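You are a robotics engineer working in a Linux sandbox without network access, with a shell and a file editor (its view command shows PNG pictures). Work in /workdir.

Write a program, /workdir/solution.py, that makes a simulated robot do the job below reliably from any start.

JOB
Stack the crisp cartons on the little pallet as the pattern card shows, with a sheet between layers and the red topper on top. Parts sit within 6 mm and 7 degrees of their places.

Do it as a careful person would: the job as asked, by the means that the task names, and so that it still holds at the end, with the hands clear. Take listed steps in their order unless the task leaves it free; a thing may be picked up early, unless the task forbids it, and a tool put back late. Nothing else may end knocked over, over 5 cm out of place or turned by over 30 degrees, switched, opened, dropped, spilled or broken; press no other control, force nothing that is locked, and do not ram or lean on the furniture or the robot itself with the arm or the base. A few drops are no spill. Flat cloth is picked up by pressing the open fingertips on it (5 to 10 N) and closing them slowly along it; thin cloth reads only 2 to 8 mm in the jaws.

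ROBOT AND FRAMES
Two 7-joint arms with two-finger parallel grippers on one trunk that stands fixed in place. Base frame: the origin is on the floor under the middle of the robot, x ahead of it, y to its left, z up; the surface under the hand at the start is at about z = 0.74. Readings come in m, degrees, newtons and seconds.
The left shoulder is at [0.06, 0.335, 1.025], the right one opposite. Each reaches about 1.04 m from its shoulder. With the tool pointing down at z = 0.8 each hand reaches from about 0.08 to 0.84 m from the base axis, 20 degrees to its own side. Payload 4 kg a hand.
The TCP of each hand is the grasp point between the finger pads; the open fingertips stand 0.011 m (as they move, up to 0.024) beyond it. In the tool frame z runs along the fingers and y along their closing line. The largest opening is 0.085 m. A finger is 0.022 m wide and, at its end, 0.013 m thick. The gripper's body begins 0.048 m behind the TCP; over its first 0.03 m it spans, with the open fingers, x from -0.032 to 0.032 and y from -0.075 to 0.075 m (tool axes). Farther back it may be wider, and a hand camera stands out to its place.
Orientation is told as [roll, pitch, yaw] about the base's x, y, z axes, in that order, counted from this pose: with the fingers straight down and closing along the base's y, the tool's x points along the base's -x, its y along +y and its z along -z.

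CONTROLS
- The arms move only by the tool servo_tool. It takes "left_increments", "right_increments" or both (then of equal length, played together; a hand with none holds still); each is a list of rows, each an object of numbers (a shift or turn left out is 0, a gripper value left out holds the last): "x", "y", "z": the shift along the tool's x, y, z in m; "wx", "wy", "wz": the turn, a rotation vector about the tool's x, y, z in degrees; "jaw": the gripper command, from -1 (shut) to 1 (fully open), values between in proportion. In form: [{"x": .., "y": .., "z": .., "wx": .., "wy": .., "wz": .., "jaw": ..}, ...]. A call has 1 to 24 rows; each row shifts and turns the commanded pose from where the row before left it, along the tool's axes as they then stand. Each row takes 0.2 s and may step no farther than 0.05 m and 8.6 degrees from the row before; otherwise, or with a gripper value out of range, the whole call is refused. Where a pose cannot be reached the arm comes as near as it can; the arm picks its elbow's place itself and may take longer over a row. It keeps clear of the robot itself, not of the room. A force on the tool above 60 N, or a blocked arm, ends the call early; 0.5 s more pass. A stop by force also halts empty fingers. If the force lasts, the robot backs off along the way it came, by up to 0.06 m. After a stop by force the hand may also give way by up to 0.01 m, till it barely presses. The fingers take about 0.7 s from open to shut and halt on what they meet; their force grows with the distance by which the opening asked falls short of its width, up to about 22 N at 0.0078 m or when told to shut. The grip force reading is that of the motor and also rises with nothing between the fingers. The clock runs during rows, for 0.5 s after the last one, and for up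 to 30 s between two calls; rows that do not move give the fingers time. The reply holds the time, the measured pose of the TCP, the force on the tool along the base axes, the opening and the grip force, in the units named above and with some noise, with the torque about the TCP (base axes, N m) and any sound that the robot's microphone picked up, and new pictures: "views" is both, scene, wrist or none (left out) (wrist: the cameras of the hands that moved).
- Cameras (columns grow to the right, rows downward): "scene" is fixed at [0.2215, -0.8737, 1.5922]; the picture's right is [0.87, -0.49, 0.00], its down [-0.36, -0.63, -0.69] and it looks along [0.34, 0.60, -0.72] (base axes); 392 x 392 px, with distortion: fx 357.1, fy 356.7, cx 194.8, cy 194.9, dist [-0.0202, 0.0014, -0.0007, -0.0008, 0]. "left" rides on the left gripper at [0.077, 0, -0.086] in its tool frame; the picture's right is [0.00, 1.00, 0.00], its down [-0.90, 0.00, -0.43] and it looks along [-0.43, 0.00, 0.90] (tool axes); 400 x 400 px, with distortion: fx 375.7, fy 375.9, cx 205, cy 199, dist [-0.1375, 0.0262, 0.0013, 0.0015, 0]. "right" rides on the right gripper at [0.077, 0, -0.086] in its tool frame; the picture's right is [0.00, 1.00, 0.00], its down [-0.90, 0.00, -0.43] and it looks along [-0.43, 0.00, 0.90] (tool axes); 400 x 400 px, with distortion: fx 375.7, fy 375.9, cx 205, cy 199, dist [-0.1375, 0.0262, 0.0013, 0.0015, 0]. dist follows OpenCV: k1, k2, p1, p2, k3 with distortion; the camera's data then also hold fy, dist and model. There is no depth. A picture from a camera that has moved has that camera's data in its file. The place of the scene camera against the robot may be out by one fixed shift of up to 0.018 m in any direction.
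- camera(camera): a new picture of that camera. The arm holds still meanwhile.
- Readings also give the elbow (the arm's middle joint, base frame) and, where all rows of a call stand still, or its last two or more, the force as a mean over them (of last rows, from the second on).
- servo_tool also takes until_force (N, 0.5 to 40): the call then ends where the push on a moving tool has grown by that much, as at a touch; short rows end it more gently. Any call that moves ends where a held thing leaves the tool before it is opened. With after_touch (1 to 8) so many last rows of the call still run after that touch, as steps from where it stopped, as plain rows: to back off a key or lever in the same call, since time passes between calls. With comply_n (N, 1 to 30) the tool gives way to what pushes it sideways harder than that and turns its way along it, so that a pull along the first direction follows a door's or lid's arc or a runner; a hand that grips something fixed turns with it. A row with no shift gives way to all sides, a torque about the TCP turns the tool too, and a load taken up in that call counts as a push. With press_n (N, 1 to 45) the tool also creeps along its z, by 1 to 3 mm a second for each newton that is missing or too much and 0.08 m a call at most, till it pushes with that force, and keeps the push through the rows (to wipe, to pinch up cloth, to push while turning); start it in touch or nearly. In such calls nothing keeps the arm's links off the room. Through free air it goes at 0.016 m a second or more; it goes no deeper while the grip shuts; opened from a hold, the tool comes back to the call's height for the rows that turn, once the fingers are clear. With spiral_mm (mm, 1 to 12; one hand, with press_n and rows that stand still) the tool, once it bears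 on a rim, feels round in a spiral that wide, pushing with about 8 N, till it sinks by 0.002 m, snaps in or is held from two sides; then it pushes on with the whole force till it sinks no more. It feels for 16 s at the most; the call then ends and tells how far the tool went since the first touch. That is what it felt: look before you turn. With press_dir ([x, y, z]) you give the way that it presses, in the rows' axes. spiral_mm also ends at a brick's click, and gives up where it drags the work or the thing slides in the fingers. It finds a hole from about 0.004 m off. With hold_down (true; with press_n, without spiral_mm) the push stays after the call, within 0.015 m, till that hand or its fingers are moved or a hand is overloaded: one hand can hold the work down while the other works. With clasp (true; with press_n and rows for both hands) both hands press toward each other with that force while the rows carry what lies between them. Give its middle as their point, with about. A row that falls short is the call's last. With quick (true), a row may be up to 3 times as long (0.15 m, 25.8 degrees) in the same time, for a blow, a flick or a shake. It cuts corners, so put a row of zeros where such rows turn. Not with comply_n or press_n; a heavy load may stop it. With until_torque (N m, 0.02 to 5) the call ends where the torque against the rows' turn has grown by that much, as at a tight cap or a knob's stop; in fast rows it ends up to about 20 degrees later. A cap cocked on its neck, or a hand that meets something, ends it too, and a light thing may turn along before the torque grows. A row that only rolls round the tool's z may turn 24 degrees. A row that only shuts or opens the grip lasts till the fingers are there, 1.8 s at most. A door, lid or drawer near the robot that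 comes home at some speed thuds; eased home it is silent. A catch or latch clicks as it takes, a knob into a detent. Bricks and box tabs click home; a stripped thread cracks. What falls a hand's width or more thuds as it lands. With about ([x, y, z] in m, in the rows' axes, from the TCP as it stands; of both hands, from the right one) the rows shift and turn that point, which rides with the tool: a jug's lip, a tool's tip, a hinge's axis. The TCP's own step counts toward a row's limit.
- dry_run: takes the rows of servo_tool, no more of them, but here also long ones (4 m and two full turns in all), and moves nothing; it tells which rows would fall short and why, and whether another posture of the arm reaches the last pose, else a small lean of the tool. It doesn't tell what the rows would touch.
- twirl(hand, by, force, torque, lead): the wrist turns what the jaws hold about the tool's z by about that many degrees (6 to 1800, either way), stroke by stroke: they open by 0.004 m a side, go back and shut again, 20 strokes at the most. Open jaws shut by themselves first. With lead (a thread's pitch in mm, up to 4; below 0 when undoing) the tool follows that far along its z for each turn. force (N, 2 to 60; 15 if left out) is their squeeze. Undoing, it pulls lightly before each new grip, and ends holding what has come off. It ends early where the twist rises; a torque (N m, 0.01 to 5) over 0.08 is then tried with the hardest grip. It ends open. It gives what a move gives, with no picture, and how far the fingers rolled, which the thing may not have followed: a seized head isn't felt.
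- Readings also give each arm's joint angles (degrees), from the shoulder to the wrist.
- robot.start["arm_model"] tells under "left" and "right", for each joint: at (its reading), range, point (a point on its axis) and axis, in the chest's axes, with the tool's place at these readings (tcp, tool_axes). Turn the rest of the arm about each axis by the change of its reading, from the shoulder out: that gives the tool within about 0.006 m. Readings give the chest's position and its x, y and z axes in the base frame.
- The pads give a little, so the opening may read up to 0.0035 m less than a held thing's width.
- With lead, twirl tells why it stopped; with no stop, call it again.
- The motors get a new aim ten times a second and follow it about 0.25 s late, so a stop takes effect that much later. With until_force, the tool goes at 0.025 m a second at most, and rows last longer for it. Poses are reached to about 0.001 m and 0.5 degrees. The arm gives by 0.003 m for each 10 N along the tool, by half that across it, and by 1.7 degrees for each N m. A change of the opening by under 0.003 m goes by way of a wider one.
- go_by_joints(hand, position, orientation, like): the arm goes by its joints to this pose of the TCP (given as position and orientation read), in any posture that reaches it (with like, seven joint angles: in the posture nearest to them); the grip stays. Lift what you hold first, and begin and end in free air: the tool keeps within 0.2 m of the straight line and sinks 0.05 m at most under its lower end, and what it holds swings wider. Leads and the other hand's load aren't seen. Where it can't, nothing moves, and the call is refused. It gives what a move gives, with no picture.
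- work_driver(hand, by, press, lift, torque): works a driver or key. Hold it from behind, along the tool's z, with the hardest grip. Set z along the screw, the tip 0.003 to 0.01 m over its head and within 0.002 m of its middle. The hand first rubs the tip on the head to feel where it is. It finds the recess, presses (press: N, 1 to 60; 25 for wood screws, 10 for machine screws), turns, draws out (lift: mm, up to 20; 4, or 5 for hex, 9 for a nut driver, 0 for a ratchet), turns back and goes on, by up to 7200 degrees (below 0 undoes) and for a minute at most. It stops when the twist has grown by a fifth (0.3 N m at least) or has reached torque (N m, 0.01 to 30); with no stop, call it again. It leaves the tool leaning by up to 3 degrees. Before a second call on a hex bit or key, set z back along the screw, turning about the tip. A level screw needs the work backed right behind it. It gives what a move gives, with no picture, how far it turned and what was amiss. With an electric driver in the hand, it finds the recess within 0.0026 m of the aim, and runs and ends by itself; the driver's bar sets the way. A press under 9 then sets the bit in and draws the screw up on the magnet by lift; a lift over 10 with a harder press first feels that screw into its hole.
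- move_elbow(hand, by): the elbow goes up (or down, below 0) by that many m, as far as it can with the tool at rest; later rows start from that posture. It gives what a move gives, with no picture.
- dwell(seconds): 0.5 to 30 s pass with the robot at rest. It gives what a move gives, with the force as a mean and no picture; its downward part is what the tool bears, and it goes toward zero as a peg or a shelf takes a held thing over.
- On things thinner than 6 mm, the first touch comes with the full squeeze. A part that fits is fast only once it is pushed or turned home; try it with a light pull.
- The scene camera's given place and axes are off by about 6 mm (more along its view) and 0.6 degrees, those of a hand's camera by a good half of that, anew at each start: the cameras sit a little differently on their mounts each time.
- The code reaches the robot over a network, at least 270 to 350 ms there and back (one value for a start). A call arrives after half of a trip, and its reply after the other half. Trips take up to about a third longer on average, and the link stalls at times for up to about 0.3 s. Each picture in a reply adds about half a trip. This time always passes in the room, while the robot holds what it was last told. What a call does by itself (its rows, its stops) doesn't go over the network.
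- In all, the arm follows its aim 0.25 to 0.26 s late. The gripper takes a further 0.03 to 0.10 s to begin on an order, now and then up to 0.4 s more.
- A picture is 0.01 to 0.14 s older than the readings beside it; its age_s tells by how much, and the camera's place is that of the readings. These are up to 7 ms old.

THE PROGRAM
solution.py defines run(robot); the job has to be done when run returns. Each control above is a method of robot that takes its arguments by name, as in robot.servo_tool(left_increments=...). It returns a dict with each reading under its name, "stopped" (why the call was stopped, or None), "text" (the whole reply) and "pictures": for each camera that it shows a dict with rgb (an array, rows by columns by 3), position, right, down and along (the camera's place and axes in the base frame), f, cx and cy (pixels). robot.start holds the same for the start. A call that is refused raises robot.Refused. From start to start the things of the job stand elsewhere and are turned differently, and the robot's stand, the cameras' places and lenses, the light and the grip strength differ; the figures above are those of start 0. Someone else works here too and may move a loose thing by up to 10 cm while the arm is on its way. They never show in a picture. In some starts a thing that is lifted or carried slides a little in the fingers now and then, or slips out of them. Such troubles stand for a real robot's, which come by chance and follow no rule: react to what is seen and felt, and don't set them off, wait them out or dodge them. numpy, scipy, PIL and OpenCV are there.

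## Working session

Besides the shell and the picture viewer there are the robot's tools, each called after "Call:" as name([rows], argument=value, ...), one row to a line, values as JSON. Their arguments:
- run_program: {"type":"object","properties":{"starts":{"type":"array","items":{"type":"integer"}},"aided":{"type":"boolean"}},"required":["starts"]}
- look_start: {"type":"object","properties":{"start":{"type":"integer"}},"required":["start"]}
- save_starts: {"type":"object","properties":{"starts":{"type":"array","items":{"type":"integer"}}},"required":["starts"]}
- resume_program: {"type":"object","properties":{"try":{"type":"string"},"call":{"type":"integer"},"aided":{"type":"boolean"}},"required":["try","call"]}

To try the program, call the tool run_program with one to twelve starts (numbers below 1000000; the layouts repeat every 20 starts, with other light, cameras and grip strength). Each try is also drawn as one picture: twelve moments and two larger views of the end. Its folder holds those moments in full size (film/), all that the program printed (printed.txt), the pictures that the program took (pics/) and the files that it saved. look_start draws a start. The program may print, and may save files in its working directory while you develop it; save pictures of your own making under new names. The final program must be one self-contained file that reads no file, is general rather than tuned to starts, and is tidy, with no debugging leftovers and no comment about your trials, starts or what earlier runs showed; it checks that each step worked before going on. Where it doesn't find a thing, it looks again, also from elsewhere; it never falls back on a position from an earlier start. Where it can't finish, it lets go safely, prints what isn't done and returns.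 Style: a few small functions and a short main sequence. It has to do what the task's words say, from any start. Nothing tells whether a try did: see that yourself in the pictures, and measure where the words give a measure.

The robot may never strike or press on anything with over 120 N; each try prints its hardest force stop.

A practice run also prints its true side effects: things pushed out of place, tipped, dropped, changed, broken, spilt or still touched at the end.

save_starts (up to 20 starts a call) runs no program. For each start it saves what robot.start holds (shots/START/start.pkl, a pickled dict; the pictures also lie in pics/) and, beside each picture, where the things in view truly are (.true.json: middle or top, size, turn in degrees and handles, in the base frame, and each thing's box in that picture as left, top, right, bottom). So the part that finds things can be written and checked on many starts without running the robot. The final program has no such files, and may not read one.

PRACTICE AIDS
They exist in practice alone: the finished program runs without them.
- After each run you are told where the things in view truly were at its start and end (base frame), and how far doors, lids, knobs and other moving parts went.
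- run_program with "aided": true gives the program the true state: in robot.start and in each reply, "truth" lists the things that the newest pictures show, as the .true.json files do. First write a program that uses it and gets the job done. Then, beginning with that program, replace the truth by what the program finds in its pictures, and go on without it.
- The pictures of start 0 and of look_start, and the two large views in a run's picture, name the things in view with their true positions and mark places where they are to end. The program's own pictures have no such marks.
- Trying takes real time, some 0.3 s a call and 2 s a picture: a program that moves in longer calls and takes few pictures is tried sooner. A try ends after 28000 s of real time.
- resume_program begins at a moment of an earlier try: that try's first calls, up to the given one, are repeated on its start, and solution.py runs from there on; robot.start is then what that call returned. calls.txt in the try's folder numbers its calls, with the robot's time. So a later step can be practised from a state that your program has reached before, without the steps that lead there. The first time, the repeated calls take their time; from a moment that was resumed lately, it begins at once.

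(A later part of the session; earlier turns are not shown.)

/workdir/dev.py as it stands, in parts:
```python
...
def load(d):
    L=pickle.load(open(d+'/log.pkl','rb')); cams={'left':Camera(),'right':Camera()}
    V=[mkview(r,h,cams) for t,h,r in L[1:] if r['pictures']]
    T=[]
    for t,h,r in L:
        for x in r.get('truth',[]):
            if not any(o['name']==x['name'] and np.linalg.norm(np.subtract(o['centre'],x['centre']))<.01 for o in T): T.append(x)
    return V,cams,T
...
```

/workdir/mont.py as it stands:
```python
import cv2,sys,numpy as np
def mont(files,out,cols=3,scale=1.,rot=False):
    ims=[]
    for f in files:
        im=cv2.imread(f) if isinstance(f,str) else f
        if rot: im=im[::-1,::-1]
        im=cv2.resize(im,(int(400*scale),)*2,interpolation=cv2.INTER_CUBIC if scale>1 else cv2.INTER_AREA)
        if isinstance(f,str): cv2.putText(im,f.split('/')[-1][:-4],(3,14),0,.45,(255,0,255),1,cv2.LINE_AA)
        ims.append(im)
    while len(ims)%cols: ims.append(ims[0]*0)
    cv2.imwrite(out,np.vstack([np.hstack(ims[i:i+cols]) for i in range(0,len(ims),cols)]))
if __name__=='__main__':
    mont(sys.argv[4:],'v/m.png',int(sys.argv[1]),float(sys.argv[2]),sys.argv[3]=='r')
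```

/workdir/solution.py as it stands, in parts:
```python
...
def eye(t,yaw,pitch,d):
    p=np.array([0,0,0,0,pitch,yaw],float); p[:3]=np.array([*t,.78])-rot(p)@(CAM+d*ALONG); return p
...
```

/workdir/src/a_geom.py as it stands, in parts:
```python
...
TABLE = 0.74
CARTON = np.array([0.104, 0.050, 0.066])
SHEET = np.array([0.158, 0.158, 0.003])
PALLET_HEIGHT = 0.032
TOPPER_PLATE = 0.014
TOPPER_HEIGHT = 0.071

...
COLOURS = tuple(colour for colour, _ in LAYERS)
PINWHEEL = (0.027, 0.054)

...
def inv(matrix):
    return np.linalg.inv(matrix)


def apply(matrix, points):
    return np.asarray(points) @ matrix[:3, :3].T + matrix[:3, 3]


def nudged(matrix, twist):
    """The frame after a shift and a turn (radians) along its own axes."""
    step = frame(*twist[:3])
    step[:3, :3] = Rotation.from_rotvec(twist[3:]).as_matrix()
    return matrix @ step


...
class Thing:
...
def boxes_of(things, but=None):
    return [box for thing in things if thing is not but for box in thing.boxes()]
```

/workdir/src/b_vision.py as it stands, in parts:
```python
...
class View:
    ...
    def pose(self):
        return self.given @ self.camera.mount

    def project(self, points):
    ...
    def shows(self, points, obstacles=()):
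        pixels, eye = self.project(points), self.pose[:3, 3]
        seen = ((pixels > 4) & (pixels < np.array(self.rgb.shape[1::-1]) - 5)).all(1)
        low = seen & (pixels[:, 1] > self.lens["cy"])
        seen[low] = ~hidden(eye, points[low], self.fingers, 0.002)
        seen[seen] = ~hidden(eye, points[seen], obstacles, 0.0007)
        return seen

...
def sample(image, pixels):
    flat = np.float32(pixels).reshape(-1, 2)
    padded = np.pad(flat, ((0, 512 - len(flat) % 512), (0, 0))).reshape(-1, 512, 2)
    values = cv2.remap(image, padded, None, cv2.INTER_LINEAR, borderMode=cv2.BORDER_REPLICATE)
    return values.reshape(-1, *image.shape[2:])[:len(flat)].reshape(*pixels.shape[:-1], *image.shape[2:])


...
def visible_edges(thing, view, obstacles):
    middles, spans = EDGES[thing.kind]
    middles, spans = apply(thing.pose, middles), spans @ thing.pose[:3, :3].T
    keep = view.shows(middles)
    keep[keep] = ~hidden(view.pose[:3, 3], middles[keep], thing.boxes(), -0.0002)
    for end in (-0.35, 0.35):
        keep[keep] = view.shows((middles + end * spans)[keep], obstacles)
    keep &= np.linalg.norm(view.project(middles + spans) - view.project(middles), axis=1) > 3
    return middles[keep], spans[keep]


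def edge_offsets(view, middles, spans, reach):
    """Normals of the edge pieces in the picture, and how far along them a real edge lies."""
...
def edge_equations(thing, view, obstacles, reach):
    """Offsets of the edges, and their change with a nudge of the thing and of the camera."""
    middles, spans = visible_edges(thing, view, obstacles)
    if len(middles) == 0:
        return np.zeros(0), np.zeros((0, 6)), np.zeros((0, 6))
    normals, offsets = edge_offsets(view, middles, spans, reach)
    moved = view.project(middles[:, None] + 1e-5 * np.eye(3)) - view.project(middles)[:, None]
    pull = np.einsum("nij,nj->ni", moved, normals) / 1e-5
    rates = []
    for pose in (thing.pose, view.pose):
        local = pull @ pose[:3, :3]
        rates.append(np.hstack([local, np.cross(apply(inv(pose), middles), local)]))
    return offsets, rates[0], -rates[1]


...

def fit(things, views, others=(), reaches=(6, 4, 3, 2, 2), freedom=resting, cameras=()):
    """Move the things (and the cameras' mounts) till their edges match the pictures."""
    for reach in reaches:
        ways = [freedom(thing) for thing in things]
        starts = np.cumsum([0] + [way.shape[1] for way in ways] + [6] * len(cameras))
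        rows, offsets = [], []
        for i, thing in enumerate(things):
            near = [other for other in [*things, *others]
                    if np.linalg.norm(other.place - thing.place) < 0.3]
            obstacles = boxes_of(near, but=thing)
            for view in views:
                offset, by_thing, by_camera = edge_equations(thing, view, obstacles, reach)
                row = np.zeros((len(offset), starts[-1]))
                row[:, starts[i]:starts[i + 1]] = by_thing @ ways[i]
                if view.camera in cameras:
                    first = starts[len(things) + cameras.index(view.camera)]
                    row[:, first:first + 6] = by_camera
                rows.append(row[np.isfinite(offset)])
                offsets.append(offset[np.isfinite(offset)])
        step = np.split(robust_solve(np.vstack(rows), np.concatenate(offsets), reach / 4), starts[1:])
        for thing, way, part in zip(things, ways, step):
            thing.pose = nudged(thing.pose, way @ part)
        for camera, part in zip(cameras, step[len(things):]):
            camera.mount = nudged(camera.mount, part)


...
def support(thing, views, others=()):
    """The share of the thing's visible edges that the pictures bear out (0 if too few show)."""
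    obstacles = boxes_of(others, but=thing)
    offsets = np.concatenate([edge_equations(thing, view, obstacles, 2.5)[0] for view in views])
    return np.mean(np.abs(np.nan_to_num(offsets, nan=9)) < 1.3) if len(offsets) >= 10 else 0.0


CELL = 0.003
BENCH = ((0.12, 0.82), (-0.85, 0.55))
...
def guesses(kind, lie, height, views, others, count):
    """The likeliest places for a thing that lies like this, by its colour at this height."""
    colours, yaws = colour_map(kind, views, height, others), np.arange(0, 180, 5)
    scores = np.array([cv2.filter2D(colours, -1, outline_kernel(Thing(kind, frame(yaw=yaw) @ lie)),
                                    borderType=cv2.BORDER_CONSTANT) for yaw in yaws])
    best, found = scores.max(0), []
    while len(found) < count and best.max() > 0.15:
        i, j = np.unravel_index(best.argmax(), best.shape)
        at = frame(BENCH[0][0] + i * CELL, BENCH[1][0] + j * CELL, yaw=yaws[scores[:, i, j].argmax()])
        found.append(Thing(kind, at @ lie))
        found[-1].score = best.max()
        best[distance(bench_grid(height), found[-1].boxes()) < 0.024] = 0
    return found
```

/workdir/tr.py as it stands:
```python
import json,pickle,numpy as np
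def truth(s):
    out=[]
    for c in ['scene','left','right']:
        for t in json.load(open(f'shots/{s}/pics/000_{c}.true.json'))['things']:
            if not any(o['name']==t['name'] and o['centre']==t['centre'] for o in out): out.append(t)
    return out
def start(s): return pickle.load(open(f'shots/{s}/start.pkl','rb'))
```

View /workdir/start0/pics/000_scene.png

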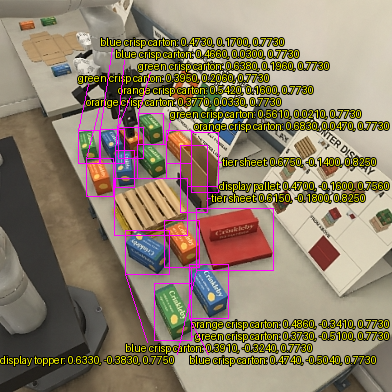

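```bash
cd /workdir; ls runs runs/004_start0 runs/006_start0; python3 - <<'E'
from tr import *
for s in range(20):
    T=truth(s)
    print(s, ' '.join('%s(%.2f,%.2f,%d)'%(''.join(w[0] for w in t['name'].split()),t['centre'][0],t['centre'][1],t['yaw']) for t in T))
print(truth(0)[:20])
E
```

```text
runs:
002_start1
003_start0
004_start0
005_start0
005_start1
005_start3
005_start8
006_start0
006_start13
007_start112
007_start139
007_start22
007_start44
007_start67
007_start89

runs/004_start0:
calls.txt
film
film.png
log.pkl
pics
printed.txt
solution.py

runs/006_start0:
calls.txt
film
film.png
log.pkl
pics
printed.txt
solution.py
0 occ(0.38,0.03,-95) occ(0.49,-0.34,-89) occ(0.54,0.16,-88) occ(0.68,0.05,-87) ts(0.61,-0.18,-90) gcc(0.40,0.21,-101) gcc(0.56,0.02,-85) gcc(0.37,-0.51,-92) gcc(0.64,0.20,-89) ts(0.68,-0.14,-90) bcc(0.47,0.03,-110) bcc(0.39,-0.32,116) bcc(0.47,0.17,-90) bcc(0.47,-0.50,-91) dt(0.63,-0.38,-15) dp(0.47,-0.16,-90)
1 occ(0.29,0.02,-98) occ(0.36,-0.36,-89) occ(0.44,0.21,-86) occ(0.53,0.04,-87) ts(0.52,-0.18,-90) gcc(0.28,0.21,-103) gcc(0.45,0.09,-88) gcc(0.29,-0.53,-77) gcc(0.53,0.20,-99) ts(0.57,-0.14,-90) bcc(0.36,0.04,-89) bcc(0.28,-0.36,-101) bcc(0.37,0.18,-84) bcc(0.38,-0.53,-95) dt(0.55,-0.43,-98) dp(0.37,-0.16,-90)
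2 occ(0.39,0.15,-86) occ(0.46,-0.27,-99) occ(0.56,0.26,-91) occ(0.69,0.11,-99) ts(0.61,-0.08,-90) gcc(0.38,0.30,-96) gcc(0.60,0.12,-109) gcc(0.37,-0.41,-89) gcc(0.66,0.27,-63) ts(0.68,-0.04,-90) bcc(0.47,0.12,-81) bcc(0.37,-0.25,-88) bcc(0.46,0.34,-103) bcc(0.47,-0.42,-80) dt(0.64,-0.31,-62) dp(0.47,-0.06,-90)
3 occ(0.33,-0.03,-56) occ(0.42,-0.40,-82) occ(0.50,0.18,-92) occ(0.62,-0.02,-83) ts(0.56,-0.23,-90) gcc(0.34,0.10,-104) gcc(0.51,0.02,-77) gcc(0.35,-0.54,-95) gcc(0.61,0.16,-110) ts(0.62,-0.19,-90) bcc(0.43,-0.01,-83) bcc(0.33,-0.39,-86) bcc(0.42,0.12,-93) bcc(0.43,-0.58,-84) dt(0.56,-0.49,-91) dp(0.42,-0.21,-90)
4 occ(0.30,0.03,-89) occ(0.38,-0.36,-78) occ(0.45,0.16,-73) occ(0.56,0.03,-82) ts(0.52,-0.18,-90) gcc(0.48,0.02,-92) gcc(0.29,-0.50,-102) gcc(0.57,0.20,-73) ts(0.57,-0.14,-90) bcc(0.39,0.01,-85) bcc(0.28,-0.35,-72) bcc(0.37,0.21,-81) bcc(0.38,-0.48,-88) dt(0.53,-0.47,-95) dp(0.37,-0.16,-90) l(0.76,-0.46,-89)
5 occ(0.29,0.04,-90) occ(0.38,-0.36,-99) occ(0.46,0.17,-89) occ(0.55,0.02,-74) ts(0.52,-0.18,-90) gcc(0.46,0.04,-92) gcc(0.30,-0.51,-84) gcc(0.58,0.16,-122) ts(0.57,-0.14,-90) bcc(0.36,0.03,-87) bcc(0.28,-0.38,-77) bcc(0.36,0.18,-83) bcc(0.39,-0.49,-94) dt(0.57,-0.40,-82) dp(0.37,-0.16,-90) pc(0.75,0.19,-84)
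6 occ(0.32,-0.01,-87) occ(0.44,-0.40,-92) occ(0.52,0.17,-89) occ(0.62,-0.00,-91) ts(0.56,-0.23,-90) gcc(0.36,0.14,-91) gcc(0.54,-0.02,-78) gcc(0.33,-0.53,-77) gcc(0.63,0.14,-75) ts(0.62,-0.19,-90) bcc(0.45,-0.03,-97) bcc(0.33,-0.39,-51) bcc(0.45,0.14,-89) bcc(0.42,-0.55,-82) dt(0.58,-0.52,-89) dp(0.42,-0.21,-90)
7 occ(0.33,-0.02,-95) occ(0.42,-0.40,-96) occ(0.51,0.13,-79) occ(0.62,-0.01,-85) ts(0.56,-0.23,-90) gcc(0.33,0.11,-137) gcc(0.52,-0.01,112) gcc(0.62,0.16,-67) ts(0.62,-0.19,-90) bcc(0.42,-0.02,-96) bcc(0.33,-0.40,-80) bcc(0.43,0.14,-93) bcc(0.43,-0.52,-84) dt(0.58,-0.49,-82) dp(0.42,-0.21,-90) pc(0.81,0.02,-99)
8 occ(0.29,0.03,-86) occ(0.37,-0.34,-84) occ(0.46,0.17,-98) occ(0.54,0.02,-88) ts(0.52,-0.18,-90) gcc(0.27,0.21,-98) gcc(0.46,0.03,98) gcc(0.27,-0.47,-87) gcc(0.56,0.19,-107) ts(0.57,-0.14,-90) bcc(0.37,0.04,-95) bcc(0.27,-0.33,-98) bcc(0.37,0.20,-74) bcc(0.36,-0.50,-95) dt(0.52,-0.43,-88) dp(0.37,-0.16,-90)
9 occ(0.34,0.07,-97) occ(0.41,-0.29,-90) occ(0.49,0.26,-94) occ(0.63,0.09,-79) ts(0.56,-0.13,-90) gcc(0.35,0.26,-87) gcc(0.50,0.10,-93) gcc(0.32,-0.49,-102) gcc(0.60,0.27,-14) ts(0.62,-0.09,-90) bcc(0.42,0.08,-89) bcc(0.32,-0.29,-96) bcc(0.42,0.22,-90) bcc(0.42,-0.47,-85) dt(0.58,-0.37,19) dp(0.42,-0.11,-90)
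10 occ(0.31,0.04,-93) occ(0.41,-0.35,-99) occ(0.50,0.17,-91) occ(0.62,0.04,-115) ts(0.56,-0.18,-90) gcc(0.33,0.20,-74) gcc(0.51,0.03,-82) gcc(0.31,-0.51,-90) gcc(0.61,0.18,79) ts(0.62,-0.14,-90) bcc(0.41,0.03,-88) bcc(0.32,-0.39,-91) bcc(0.42,0.16,-94) bcc(0.43,-0.51,-89) dt(0.58,-0.43,-89) dp(0.42,-0.16,-90)
11 occ(0.39,0.01,-108) occ(0.47,-0.35,-106) occ(0.56,0.18,-84) occ(0.64,0.02,-101) ts(0.61,-0.18,-90) gcc(0.38,0.16,-86) gcc(0.56,0.04,-96) gcc(0.40,-0.54,-94) gcc(0.67,0.16,-88) ts(0.68,-0.14,-90) bcc(0.48,0.02,-98) bcc(0.38,-0.33,-93) bcc(0.48,0.19,-79) bcc(0.48,-0.54,-91) dt(0.63,-0.40,-85) dp(0.47,-0.16,-90)
12 occ(0.28,0.03,-72) occ(0.38,-0.36,-83) occ(0.44,0.19,-91) occ(0.58,0.04,20) ts(0.52,-0.18,-90) gcc(0.27,0.17,-85) gcc(0.46,0.01,-72) gcc(0.29,-0.51,-75) gcc(0.57,0.15,7) ts(0.57,-0.14,-90) bcc(0.37,0.04,-83) bcc(0.27,-0.36,-100) bcc(0.36,0.20,-101) bcc(0.38,-0.49,-93) dt(0.54,-0.41,-122) dp(0.37,-0.16,-90)
13 occ(0.38,0.10,-97) occ(0.47,-0.28,-89) occ(0.56,0.22,-94) occ(0.63,0.08,-93) ts(0.61,-0.13,-90) gcc(0.37,0.26,-84) gcc(0.55,0.07,-89) gcc(0.39,-0.39,-93) gcc(0.66,0.21,-93) ts(0.68,-0.09,-90) bcc(0.47,0.10,-82) bcc(0.37,-0.29,-176) bcc(0.47,0.25,-88) bcc(0.48,-0.43,-90) dt(0.62,-0.34,-88) dp(0.47,-0.11,-90)
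14 occ(0.32,-0.01,-97) occ(0.42,-0.41,83) occ(0.51,0.12,-82) occ(0.62,-0.01,-71) ts(0.56,-0.23,-90) gcc(0.34,0.14,-89) gcc(0.53,-0.05,-94) gcc(0.63,0.14,-100) ts(0.62,-0.19,-90) bcc(0.43,-0.02,-89) bcc(0.32,-0.38,-84) bcc(0.43,0.17,-91) bcc(0.42,-0.54,-90) dt(0.56,-0.48,-90) dp(0.42,-0.21,-90)
15 occ(0.29,0.05,-101) occ(0.35,-0.34,-91) occ(0.45,0.16,-98) occ(0.55,0.03,-116) ts(0.52,-0.18,-90) gcc(0.45,0.02,-92) gcc(0.27,-0.48,-55) gcc(0.56,0.18,-93) ts(0.57,-0.14,-90) bcc(0.38,0.02,-92) bcc(0.27,-0.33,83) bcc(0.37,0.17,-96) bcc(0.37,-0.47,-97) dt(0.52,-0.42,-88) pc(0.75,0.14,-85) dp(0.37,-0.16,-90)
16 occ(0.38,0.03,-90) occ(0.47,-0.35,-83) occ(0.55,0.18,-92) occ(0.66,0.05,-153) ts(0.61,-0.18,-90) gcc(0.39,0.22,85) gcc(0.55,0.06,-84) gcc(0.39,-0.54,-65) gcc(0.67,0.19,-73) ts(0.68,-0.14,-90) bcc(0.44,0.03,-91) bcc(0.39,-0.39,-86) bcc(0.47,0.21,-99) bcc(0.48,-0.52,-86) dt(0.63,-0.45,-88) dp(0.47,-0.16,-90)
17 occ(0.27,0.03,-96) occ(0.38,-0.34,-101) occ(0.45,0.19,-97) occ(0.55,0.02,134) ts(0.52,-0.18,-90) gcc(0.29,0.16,-77) gcc(0.45,0.02,-86) gcc(0.29,-0.50,-96) gcc(0.55,0.14,-86) ts(0.57,-0.14,-90) bcc(0.34,0.03,-93) bcc(0.38,0.17,-90) bcc(0.38,-0.50,-83) dt(0.54,-0.40,-93) pc(0.73,0.16,-93) dp(0.37,-0.16,-90)
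18 occ(0.40,0.04,-92) occ(0.48,-0.35,-94) occ(0.56,0.20,-93) occ(0.67,0.03,-88) ts(0.61,-0.18,-90) gcc(0.38,0.21,-96) gcc(0.57,0.02,-109) gcc(0.40,-0.54,-95) gcc(0.63,0.15,-94) ts(0.68,-0.14,-90) bcc(0.47,0.02,-96) bcc(0.40,-0.33,-70) bcc(0.46,0.20,-102) bcc(0.49,-0.48,-90) dt(0.62,-0.41,-87) dp(0.47,-0.16,-90)
19 occ(0.33,-0.07,-59) occ(0.42,-0.46,-88) occ(0.51,0.07,-111) occ(0.61,-0.07,-95) ts(0.56,-0.28,-90) gcc(0.33,0.08,-92) gcc(0.51,-0.07,-102) gcc(0.35,-0.61,-96) gcc(0.62,0.07,-91) ts(0.62,-0.24,-90) bcc(0.42,-0.07,-89) bcc(0.32,-0.45,-91) bcc(0.42,0.12,-91) dt(0.61,-0.54,-92) dp(0.42,-0.26,-90) pc(0.81,0.03,-76)
[{'name': 'orange crisp carton', 'centre': [0.377, 0.033, 0.773], 'size': [0.104, 0.05, 0.066], 'yaw': -95.0, 'tilt': 0, 'foot_top_z': [0.74, 0.806], 'box': [86, 158, 113, 196]}, {'name': 'orange crisp carton', 'centre': [0.486, -0.341, 0.773], 'size': [0.104, 0.05, 0.066], 'yaw': -89.0, 'tilt': 0, 'foot_top_z': [0.74, 0.806], 'box': [164, 220, 199, 267]}, {'name': 'orange crisp carton', 'centre': [0.542, 0.16, 0.773], 'size': [0.104, 0.05, 0.066], 'yaw': -88.0, 'tilt': 0, 'foot_top_z': [0.74, 0.806], 'box': [118, 127, 143, 158]}, {'name': 'orange crisp carton', 'centre': [0.683, 0.047, 0.773], 'size': [0.104, 0.05, 0.066], 'yaw': -87.0, 'tilt': 0, 'foot_top_z': [0.74, 0.806], 'box': [166, 130, 191, 163]}, {'name': 'tier sheet', 'centre': [0.615, -0.18, 0.825], 'size': [0.158, 0.158, 0.003], 'yaw': -90.0, 'tilt': 90, 'foot_top_z': [0.746, 0.904], 'box': [180, 145, 207, 212]}, {'name': 'green crisp carton', 'centre': [0.395, 0.206, 0.773], 'size': [0.104, 0.05, 0.066], 'yaw': -101.0, 'tilt': 0, 'foot_top_z': [0.74, 0.806], 'box': [78, 130, 99, 163]}, {'name': 'green crisp carton', 'centre': [0.561, 0.021, 0.773], 'size': [0.104, 0.05, 0.066], 'yaw': -85.0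, 'tilt': 0, 'foot_top_z': [0.74, 0.806], 'box': [137, 144, 166, 178]}, {'name': 'green crisp carton', 'centre': [0.373, -0.51, 0.773], 'size': [0.104, 0.05, 0.066], 'yaw': -92.0, 'tilt': 0, 'foot_top_z': [0.74, 0.806], 'box': [154, 283, 191, 340]}, {'name': 'green crisp carton', 'centre': [0.638, 0.196, 0.773], 'size': [0.104, 0.05, 0.066], 'yaw': -89.0, 'tilt': 0, 'foot_top_z': [0.74, 0.806], 'box': [138, 113, 163, 144]}, {'name': 'tier sheet', 'centre': [0.675, -0.14, 0.825], 'size': [0.158, 0.158, 0.003], 'yaw': -90.0, 'tilt': 90, 'foot_top_z': [0.746, 0.904], 'box': [191, 132, 218, 192]}, {'name': 'blue crisp carton', 'centre': [0.466, 0.03, 0.773], 'size': [0.104, 0.05, 0.066], 'yaw': -110.0, 'tilt': 0, 'foot_top_z': [0.74, 0.806], 'box': [115, 150, 134, 187]}, {'name': 'blue crisp carton', 'centre': [0.391, -0.324, 0.773], 'size': [0.104, 0.05, 0.066], 'yaw': 116.0, 'tilt': 0, 'foot_top_z': [0.74, 0.806], 'box': [125, 230, 169, 274]}, {'name': 'blue crisp carton', 'centre': [0.473, 0.17, 0.773], 'size': [0.104, 0.05, 0.066], 'yaw': -90.0, 'tilt': 0, 'foot_top_z': [0.74, 0.806], 'box': [100, 129, 124, 163]}, {'name': 'blue crisp carton', 'centre': [0.474, -0.504, 0.773], 'size': [0.104, 0.05, 0.066], 'yaw': -91.0, 'tilt': 0, 'foot_top_z': [0.74, 0.806], 'box': [189, 264, 228, 318]}, {'name': 'display topper', 'centre': [0.633, -0.383, 0.775], 'size': [0.172, 0.172, 0.071], 'yaw': -15.0, 'tilt': 0, 'foot_top_z': [0.74, 0.811], 'box': [196, 208, 273, 270]}, {'name': 'display pallet', 'centre': [0.47, -0.16, 0.756], 'size': [0.17, 0.17, 0.032], 'yaw': -90.0, 'tilt': 0, 'foot_top_z': [0.74, 0.772], 'box': [114, 178, 187, 235]}]
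```

```bash
cd /workdir; python3 - <<'E'
from tr import *
for s in range(20):
    r=start(s); print(s, r['left_position'],r['left_orientation'][2],r['left_joint angles'][6], r['right_position'],r['right_orientation'][2],r['right_joint angles'][6],r['chest position'],r['chest axes'][0])
m=start(0)['arm_model']
for h in m:
    print(h, m[h] if not isinstance(m[h],dict) else {k:v for k,v in m[h].items()})
E
python3 - <<'E'
import pickle,sys
sys.path.insert(0,'/workdir')
from mont import mont
ims=[]
for d in ['006_start0','006_start13','007_start22','007_start44','007_start67','007_start89']:
    L=pickle.load(open(f'/workdir/runs/{d}/log.pkl','rb'))
    P=[r['pictures'][h]['rgb'][...,::-1] for t,h,r in L if r['pictures']]
    ims+= [P[9],P[11]]
mont(ims,'/workdir/v/m.png',4,.9)
E
```

```text
0 [0.5162, 0.1696, 1.0074] 0.1 147.2 [0.4293, -0.1646, 1.0838] 0.0 143.6 [-0.0, 0.0, 1.0249] [1.0, 0.0004, 0.0]
1 [0.4775, 0.2594, 0.9973] 0.0 152.6 [0.4389, -0.1366, 1.0477] 0.0 141.2 [-0.0001, 0.0, 1.0248] [1.0, 0.0004, 0.0]
2 [0.4585, 0.2917, 1.0516] 0.0 148.9 [0.531, -0.1148, 1.004] 0.0 141.4 [0.0002, 0.0, 1.0248] [1.0, 0.0, 0.0]
3 [0.5021, 0.2077, 1.0349] 0.1 152.3 [0.4785, -0.2582, 1.0716] 0.0 138.2 [0.0002, -0.0001, 1.0248] [1.0, 0.0004, 0.0]
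4 [0.4239, 0.1783, 1.0833] 0.0 150.3 [0.4816, -0.2518, 1.0564] 0.0 138.7 [-0.0, 0.0001, 1.0248] [1.0, 0.0004, 0.0]
5 [0.507, 0.196, 1.0201] 0.0 143.0 [0.516, -0.1706, 0.9971] 0.0 141.4 [-0.0001, -0.0001, 1.0248] [1.0, 0.0004, 0.0]
6 [0.441, 0.1298, 1.0667] 0.0 143.3 [0.4643, -0.2826, 1.0161] 0.0 133.8 [0.0001, -0.0, 1.0249] [1.0, 0.0004, 0.0]
7 [0.4488, 0.1002, 1.0689] 0.0 143.0 [0.4745, -0.2651, 1.0754] 0.0 142.2 [-0.0001, 0.0, 1.0246] [1.0, 0.0004, 0.0]
8 [0.4953, 0.2238, 1.0034] 0.1 150.8 [0.5017, -0.2092, 1.0418] 0.0 144.8 [-0.0001, 0.0, 1.0247] [1.0, 0.0004, 0.0]
9 [0.4983, 0.2167, 1.034] 0.1 133.0 [0.4428, -0.124, 1.0648] 0.0 140.3 [0.0, -0.0, 1.0249] [1.0, 0.0004, 0.0]
10 [0.5155, 0.1717, 1.0153] 0.0 144.8 [0.4828, -0.2498, 1.0255] 0.0 140.1 [0.0001, 0.0, 1.0248] [1.0, 0.0004, 0.0]
11 [0.5122, 0.1815, 0.9892] 0.0 144.5 [0.4833, -0.2487, 1.0708] 0.0 144.1 [0.0, 0.0, 1.0248] [1.0, 0.0004, 0.0]
12 [0.4984, 0.2163, 1.0621] 0.0 154.4 [0.49, -0.2351, 1.0397] 0.0 141.4 [-0.0001, -0.0001, 1.0249] [1.0, 0.0004, 0.0]
13 [0.4875, 0.2402, 1.0088] 0.0 152.3 [0.5117, -0.1831, 1.0183] 0.0 142.6 [0.0, 0.0001, 1.0248] [1.0, 0.0, 0.0]
14 [0.4301, 0.1624, 1.0962] 0.1 141.6 [0.4755, -0.2636, 1.0645] 0.0 140.4 [-0.0, -0.0002, 1.025] [1.0, 0.0004, 0.0]
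15 [0.5178, 0.166, 1.0185] 0.0 142.5 [0.4236, -0.179, 1.0809] 0.0 140.6 [-0.0001, 0.0, 1.025] [1.0, 0.0, 0.0]
16 [0.5009, 0.2104, 1.0206] 0.0 144.4 [0.4392, -0.1371, 1.0524] 0.0 141.0 [0.0001, 0.0, 1.0248] [1.0, 0.0004, 0.0]
17 [0.519, 0.1609, 1.0307] 0.0 144.1 [0.4958, -0.2234, 1.0612] 0.0 141.5 [0.0001, -0.0002, 1.0249] [1.0, 0.0004, 0.0]
18 [0.4249, 0.1757, 1.0909] 0.0 150.2 [0.4369, -0.1438, 1.0728] 0.0 142.6 [0.0001, 0.0001, 1.0247] [1.0, 0.0004, 0.0]
19 [0.5223, 0.1504, 1.0322] 0.1 142.2 [0.4511, -0.3031, 1.0435] 0.0 137.3 [-0.0, 0.0, 1.0247] [1.0, 0.0004, 0.0]
left {'at': [-1.07, 29.31, -33.25, 79.85, 16.12, 75.4, 147.16], 'range': [[-175.0, 175.0], [-126.0, 126.0], [-175.0, 175.0], [2.0, 145.0], [-175.0, 175.0], [-117.0, 117.0], [-175.0, 175.0]], 'point': [[0.06, 0.33, -0.1284], [0.0599, 0.3354, 0.0], [0.1627, 0.3437, 0.1835], [0.2628, 0.3402, 0.3686], [0.4295, 0.2255, 0.3184], [0.5156, 0.1698, 0.292], [0.516, 0.1694, 0.1245]], 'axis': [[0.0, 0.0, -1.0], [-0.0188, 0.9998, 0.0], [0.4894, 0.0092, 0.872], [0.4624, 0.8451, -0.2684], [0.8141, -0.5246, -0.2493], [0.5418, 0.8405, 0.0005], [0.0027, -0.0012, -1.0]], 'slides': [False, False, False, False, False, False, False], 'tcp': [0.5164, 0.1693, -0.0175], 'tool_axes': [[-1.0, -0.0007, -0.0027], [-0.0007, 1.0, -0.0012], [0.0027, -0.0012, -1.0]]}
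right {'at': [-8.5, 17.73, -44.84, 83.79, 12.47, 83.57, 143.65], 'range': [[-175.0, 175.0], [-126.0, 126.0], [-175.0, 175.0], [2.0, 145.0], [-175.0, 175.0], [-117.0, 117.0], [-175.0, 175.0]], 'point': [[0.06, -0.33, -0.1284], [0.0592, -0.3353, 0.0], [0.1216, -0.3511, 0.2004], [0.1814, -0.3555, 0.4021], [0.3447, -0.2275, 0.3803], [0.4293, -0.165, 0.3684], [0.4293, -0.1648, 0.201]], 'axis': [[0.0, 0.0, 1.0], [0.1478, 0.989, 0.0], [-0.3012, 0.045, -0.9525], [-0.5595, 0.8005, 0.2148], [-0.8002, -0.5892, 0.1116], [-0.5929, 0.8053, 0.0001], [-0.0002, -0.0003, 1.0]], 'slides': [False, False, False, False, False, False, False], 'tcp': [0.4293, -0.1647, 0.0589], 'tool_axes': [[-1.0, -0.0003, -0.0002], [-0.0003, 1.0, 0.0003], [0.0002, 0.0003, -1.0]]}
```

View /workdir/v/m.png

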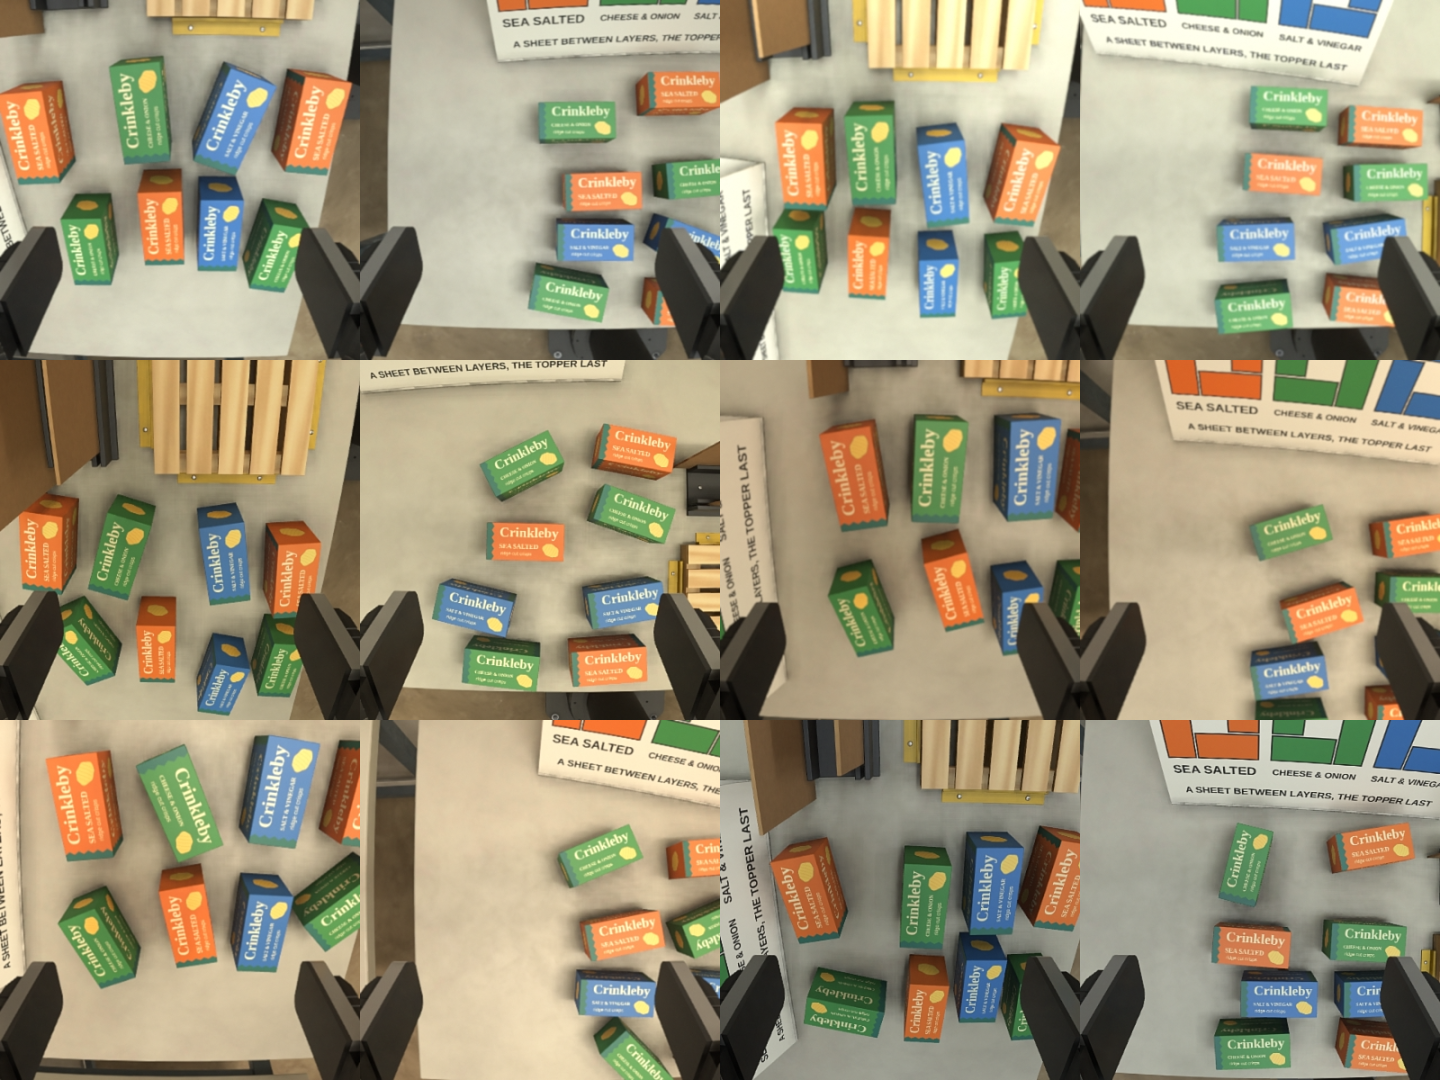

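```bash
cd /workdir; cp -r src src_old; python3 - <<'E'
import re
g=open('src/a_geom.py').read()
g=g.replace("SHEET = np.array([0.158, 0.158, 0.003])","SHEET = np.array([0.158, 0.003, 0.158])")
g=g.replace("PINWHEEL = (0.027, 0.054)","PINWHEEL = (0.0275, 0.0548)")
open('src/a_geom.py','w').write(g)
v=open('src/b_vision.py').read()
v=v.replace("        found[-1].score = best.max()\n","")
v=v.replace('''    keep = view.shows(middles)
''','''    keep = view.shows(middles)
    if thing.kind == "sheet":
        keep &= middles[:, 2] > RACK_TOP
''')
v=v.replace('''    normals, offsets = edge_offsets(view, middles, spans, reach)
''','''    zoom = max(1, 0.25 / np.linalg.norm(view.pose[:3, 3] - thing.place))
    normals, offsets = edge_offsets(view, middles, spans, round(2 * reach * zoom) / 2)
    normals, offsets = normals / zoom, offsets / zoom
''')
v=v.replace('''def fit(things''','''def gripped(thing):
    """The nudges that the fingers leave to a held thing."""
    return np.eye(6)[:, [0, 2, 4]]


def fit(things''')
v=v.replace('''CELL = 0.003''','''def edge_field(view):
    """How clearly the picture has an edge near each pixel, and which way (as a doubled angle)."""
    dx, dy = (cv2.Sobel(view.rgb, -1, *order) / 8 for order in ((1, 0), (0, 1)))
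    field = np.dstack([(dx * dx - dy * dy).sum(-1), 2 * (dx * dy).sum(-1)])
    return cv2.GaussianBlur(field / ((dx * dx + dy * dy).sum(-1, keepdims=True) + 30), (0, 0), 2.5)


def edge_matches(thing, views, others, twists):
    """How well the thing's edges match the pictures after each of these nudges."""
    turns, scores = Rotation.from_rotvec(twists[:, 3:]).as_matrix(), np.zeros(len(twists))
    for view in views:
        middles, spans = visible_edges(thing, view, boxes_of(others, but=thing))
        if len(middles):
            ends = [apply(inv(thing.pose), middles + end * spans) for end in (0, 0.1)]
            here, ahead = (view.project(apply(thing.pose, end @ turns.mT + twists[:, None, :3]))
                           for end in ends)
            across = 2 * np.arctan2(*np.moveaxis(ahead - here, -1, 0))
            field = sample(edge_field(view), here)
            scores += (field[..., 0] * np.cos(across) - field[..., 1] * np.sin(across)).sum(1)
    return scores


def locate(thing, views, others, freedom=resting, spread=(0.02, 0.02, 0.3)):
    """Fit the thing, if need be after a search round its supposed pose. Gives its support."""
    others = [other for other in others if other is not thing]

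    def trial(pose):
        twin = Thing(thing.kind, pose)
        fit([twin], views, others, (4, 3, 2, 2), freedom)
        return support(twin, views, others), twin.pose

    trials = [trial(thing.pose)]
    if trials[0][0] < 0.9:
        nudges = np.random.default_rng(0).uniform(-1, 1, (12000, 3))
        twists = nudges * spread @ freedom(thing).T
        scores = edge_matches(thing, views, others, twists)
        for _ in range(5):
            best = scores.argmax()
            trials.append(trial(nudged(thing.pose, twists[best])))
            scores[np.abs(nudges - nudges[best]).max(1) < 0.15] = -np.inf
    share, thing.pose = max(trials, key=lambda result: result[0])
    return share


CELL = 0.003''')
open('src/b_vision.py','w').write(v)
g=open('src/a_geom.py').read()
g=g.replace("PALLET_HEIGHT = 0.032\n","PALLET_HEIGHT = 0.032\nRACK_TOP = TABLE + 0.04\n")
open('src/a_geom.py','w').write(g)
E
python3 -c "import numpy,cv2,scipy;print(numpy.__version__,cv2.__version__,scipy.__version__)"
python3 - <<'E'
import pickle
for d in ['004_start0','005_start1','005_start3']:
    L=pickle.load(open(f'/workdir/runs/{d}/log.pkl','rb'))
    print(d,[(i,t,h,list(r['pictures'])) for i,(t,h,r) in enumerate(L) if r['pictures']])
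E
```

```text
2.3.5 4.12.0 1.16.1
004_start0 [(12, 'jaw 0.040', 'right', ['right']), (14, 'jaw 0.000', 'right', ['right']), (15, 'jaw 0.062', 'right', ['right']), (16, '', 'right', ['right']), (17, '', 'right', ['right']), (19, 'jaw 0.000', 'right', ['scene', 'right']), (20, '', 'right', ['scene', 'right']), (22, '', 'right', ['right']), (28, 'jaw 0.062', 'right', ['right']), (29, '', 'right', ['scene', 'right']), (31, '', 'right', ['right']), (32, '', 'right', ['right']), (33, 'jaw 0.000', 'right', ['scene', 'right']), (34, '', 'right', ['scene', 'right']), (36, '', 'right', ['scene', 'right']), (37, '', 'right', ['scene', 'right']), (38, '', 'right', ['scene', 'right']), (39, '', 'right', ['scene', 'right']), (40, '', 'right', ['scene', 'right'])]
005_start1 [(0, '', 'left', ['scene', 'left']), (1, '', 'right', ['right']), (7, '', 'right', ['right']), (11, '', 'right', ['right']), (17, '', 'right', ['right']), (21, '', 'right', ['right']), (27, '', 'right', ['right']), (31, '', 'right', ['right']), (37, '', 'right', ['right']), (41, '', 'right', ['right']), (47, '', 'right', ['right']), (51, '', 'right', ['right']), (57, '', 'right', ['right']), (61, '', 'right', ['right']), (67, '', 'right', ['right']), (71, '', 'right', ['right']), (77, '', 'right', ['right']), (81, '', 'right', ['right'])]
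005_start3 [(0, '', 'left', ['scene', 'left']), (1, '', 'right', ['right']), (7, '', 'right', ['right']), (11, '', 'right', ['right']), (17, '', 'right', ['right']), (21, '', 'right', ['right']), (27, '', 'right', ['right']), (31, '', 'right', ['right']), (37, '', 'right', ['right']), (41, '', 'right', ['right']), (47, '', 'right', ['right']), (51, '', 'right', ['right']), (57, '', 'right', ['right']), (61, '', 'right', ['right']), (67, '', 'right', ['right']), (71, '', 'right', ['right']), (77, '', 'right', ['right']), (81, '', 'right', ['right'])]
```

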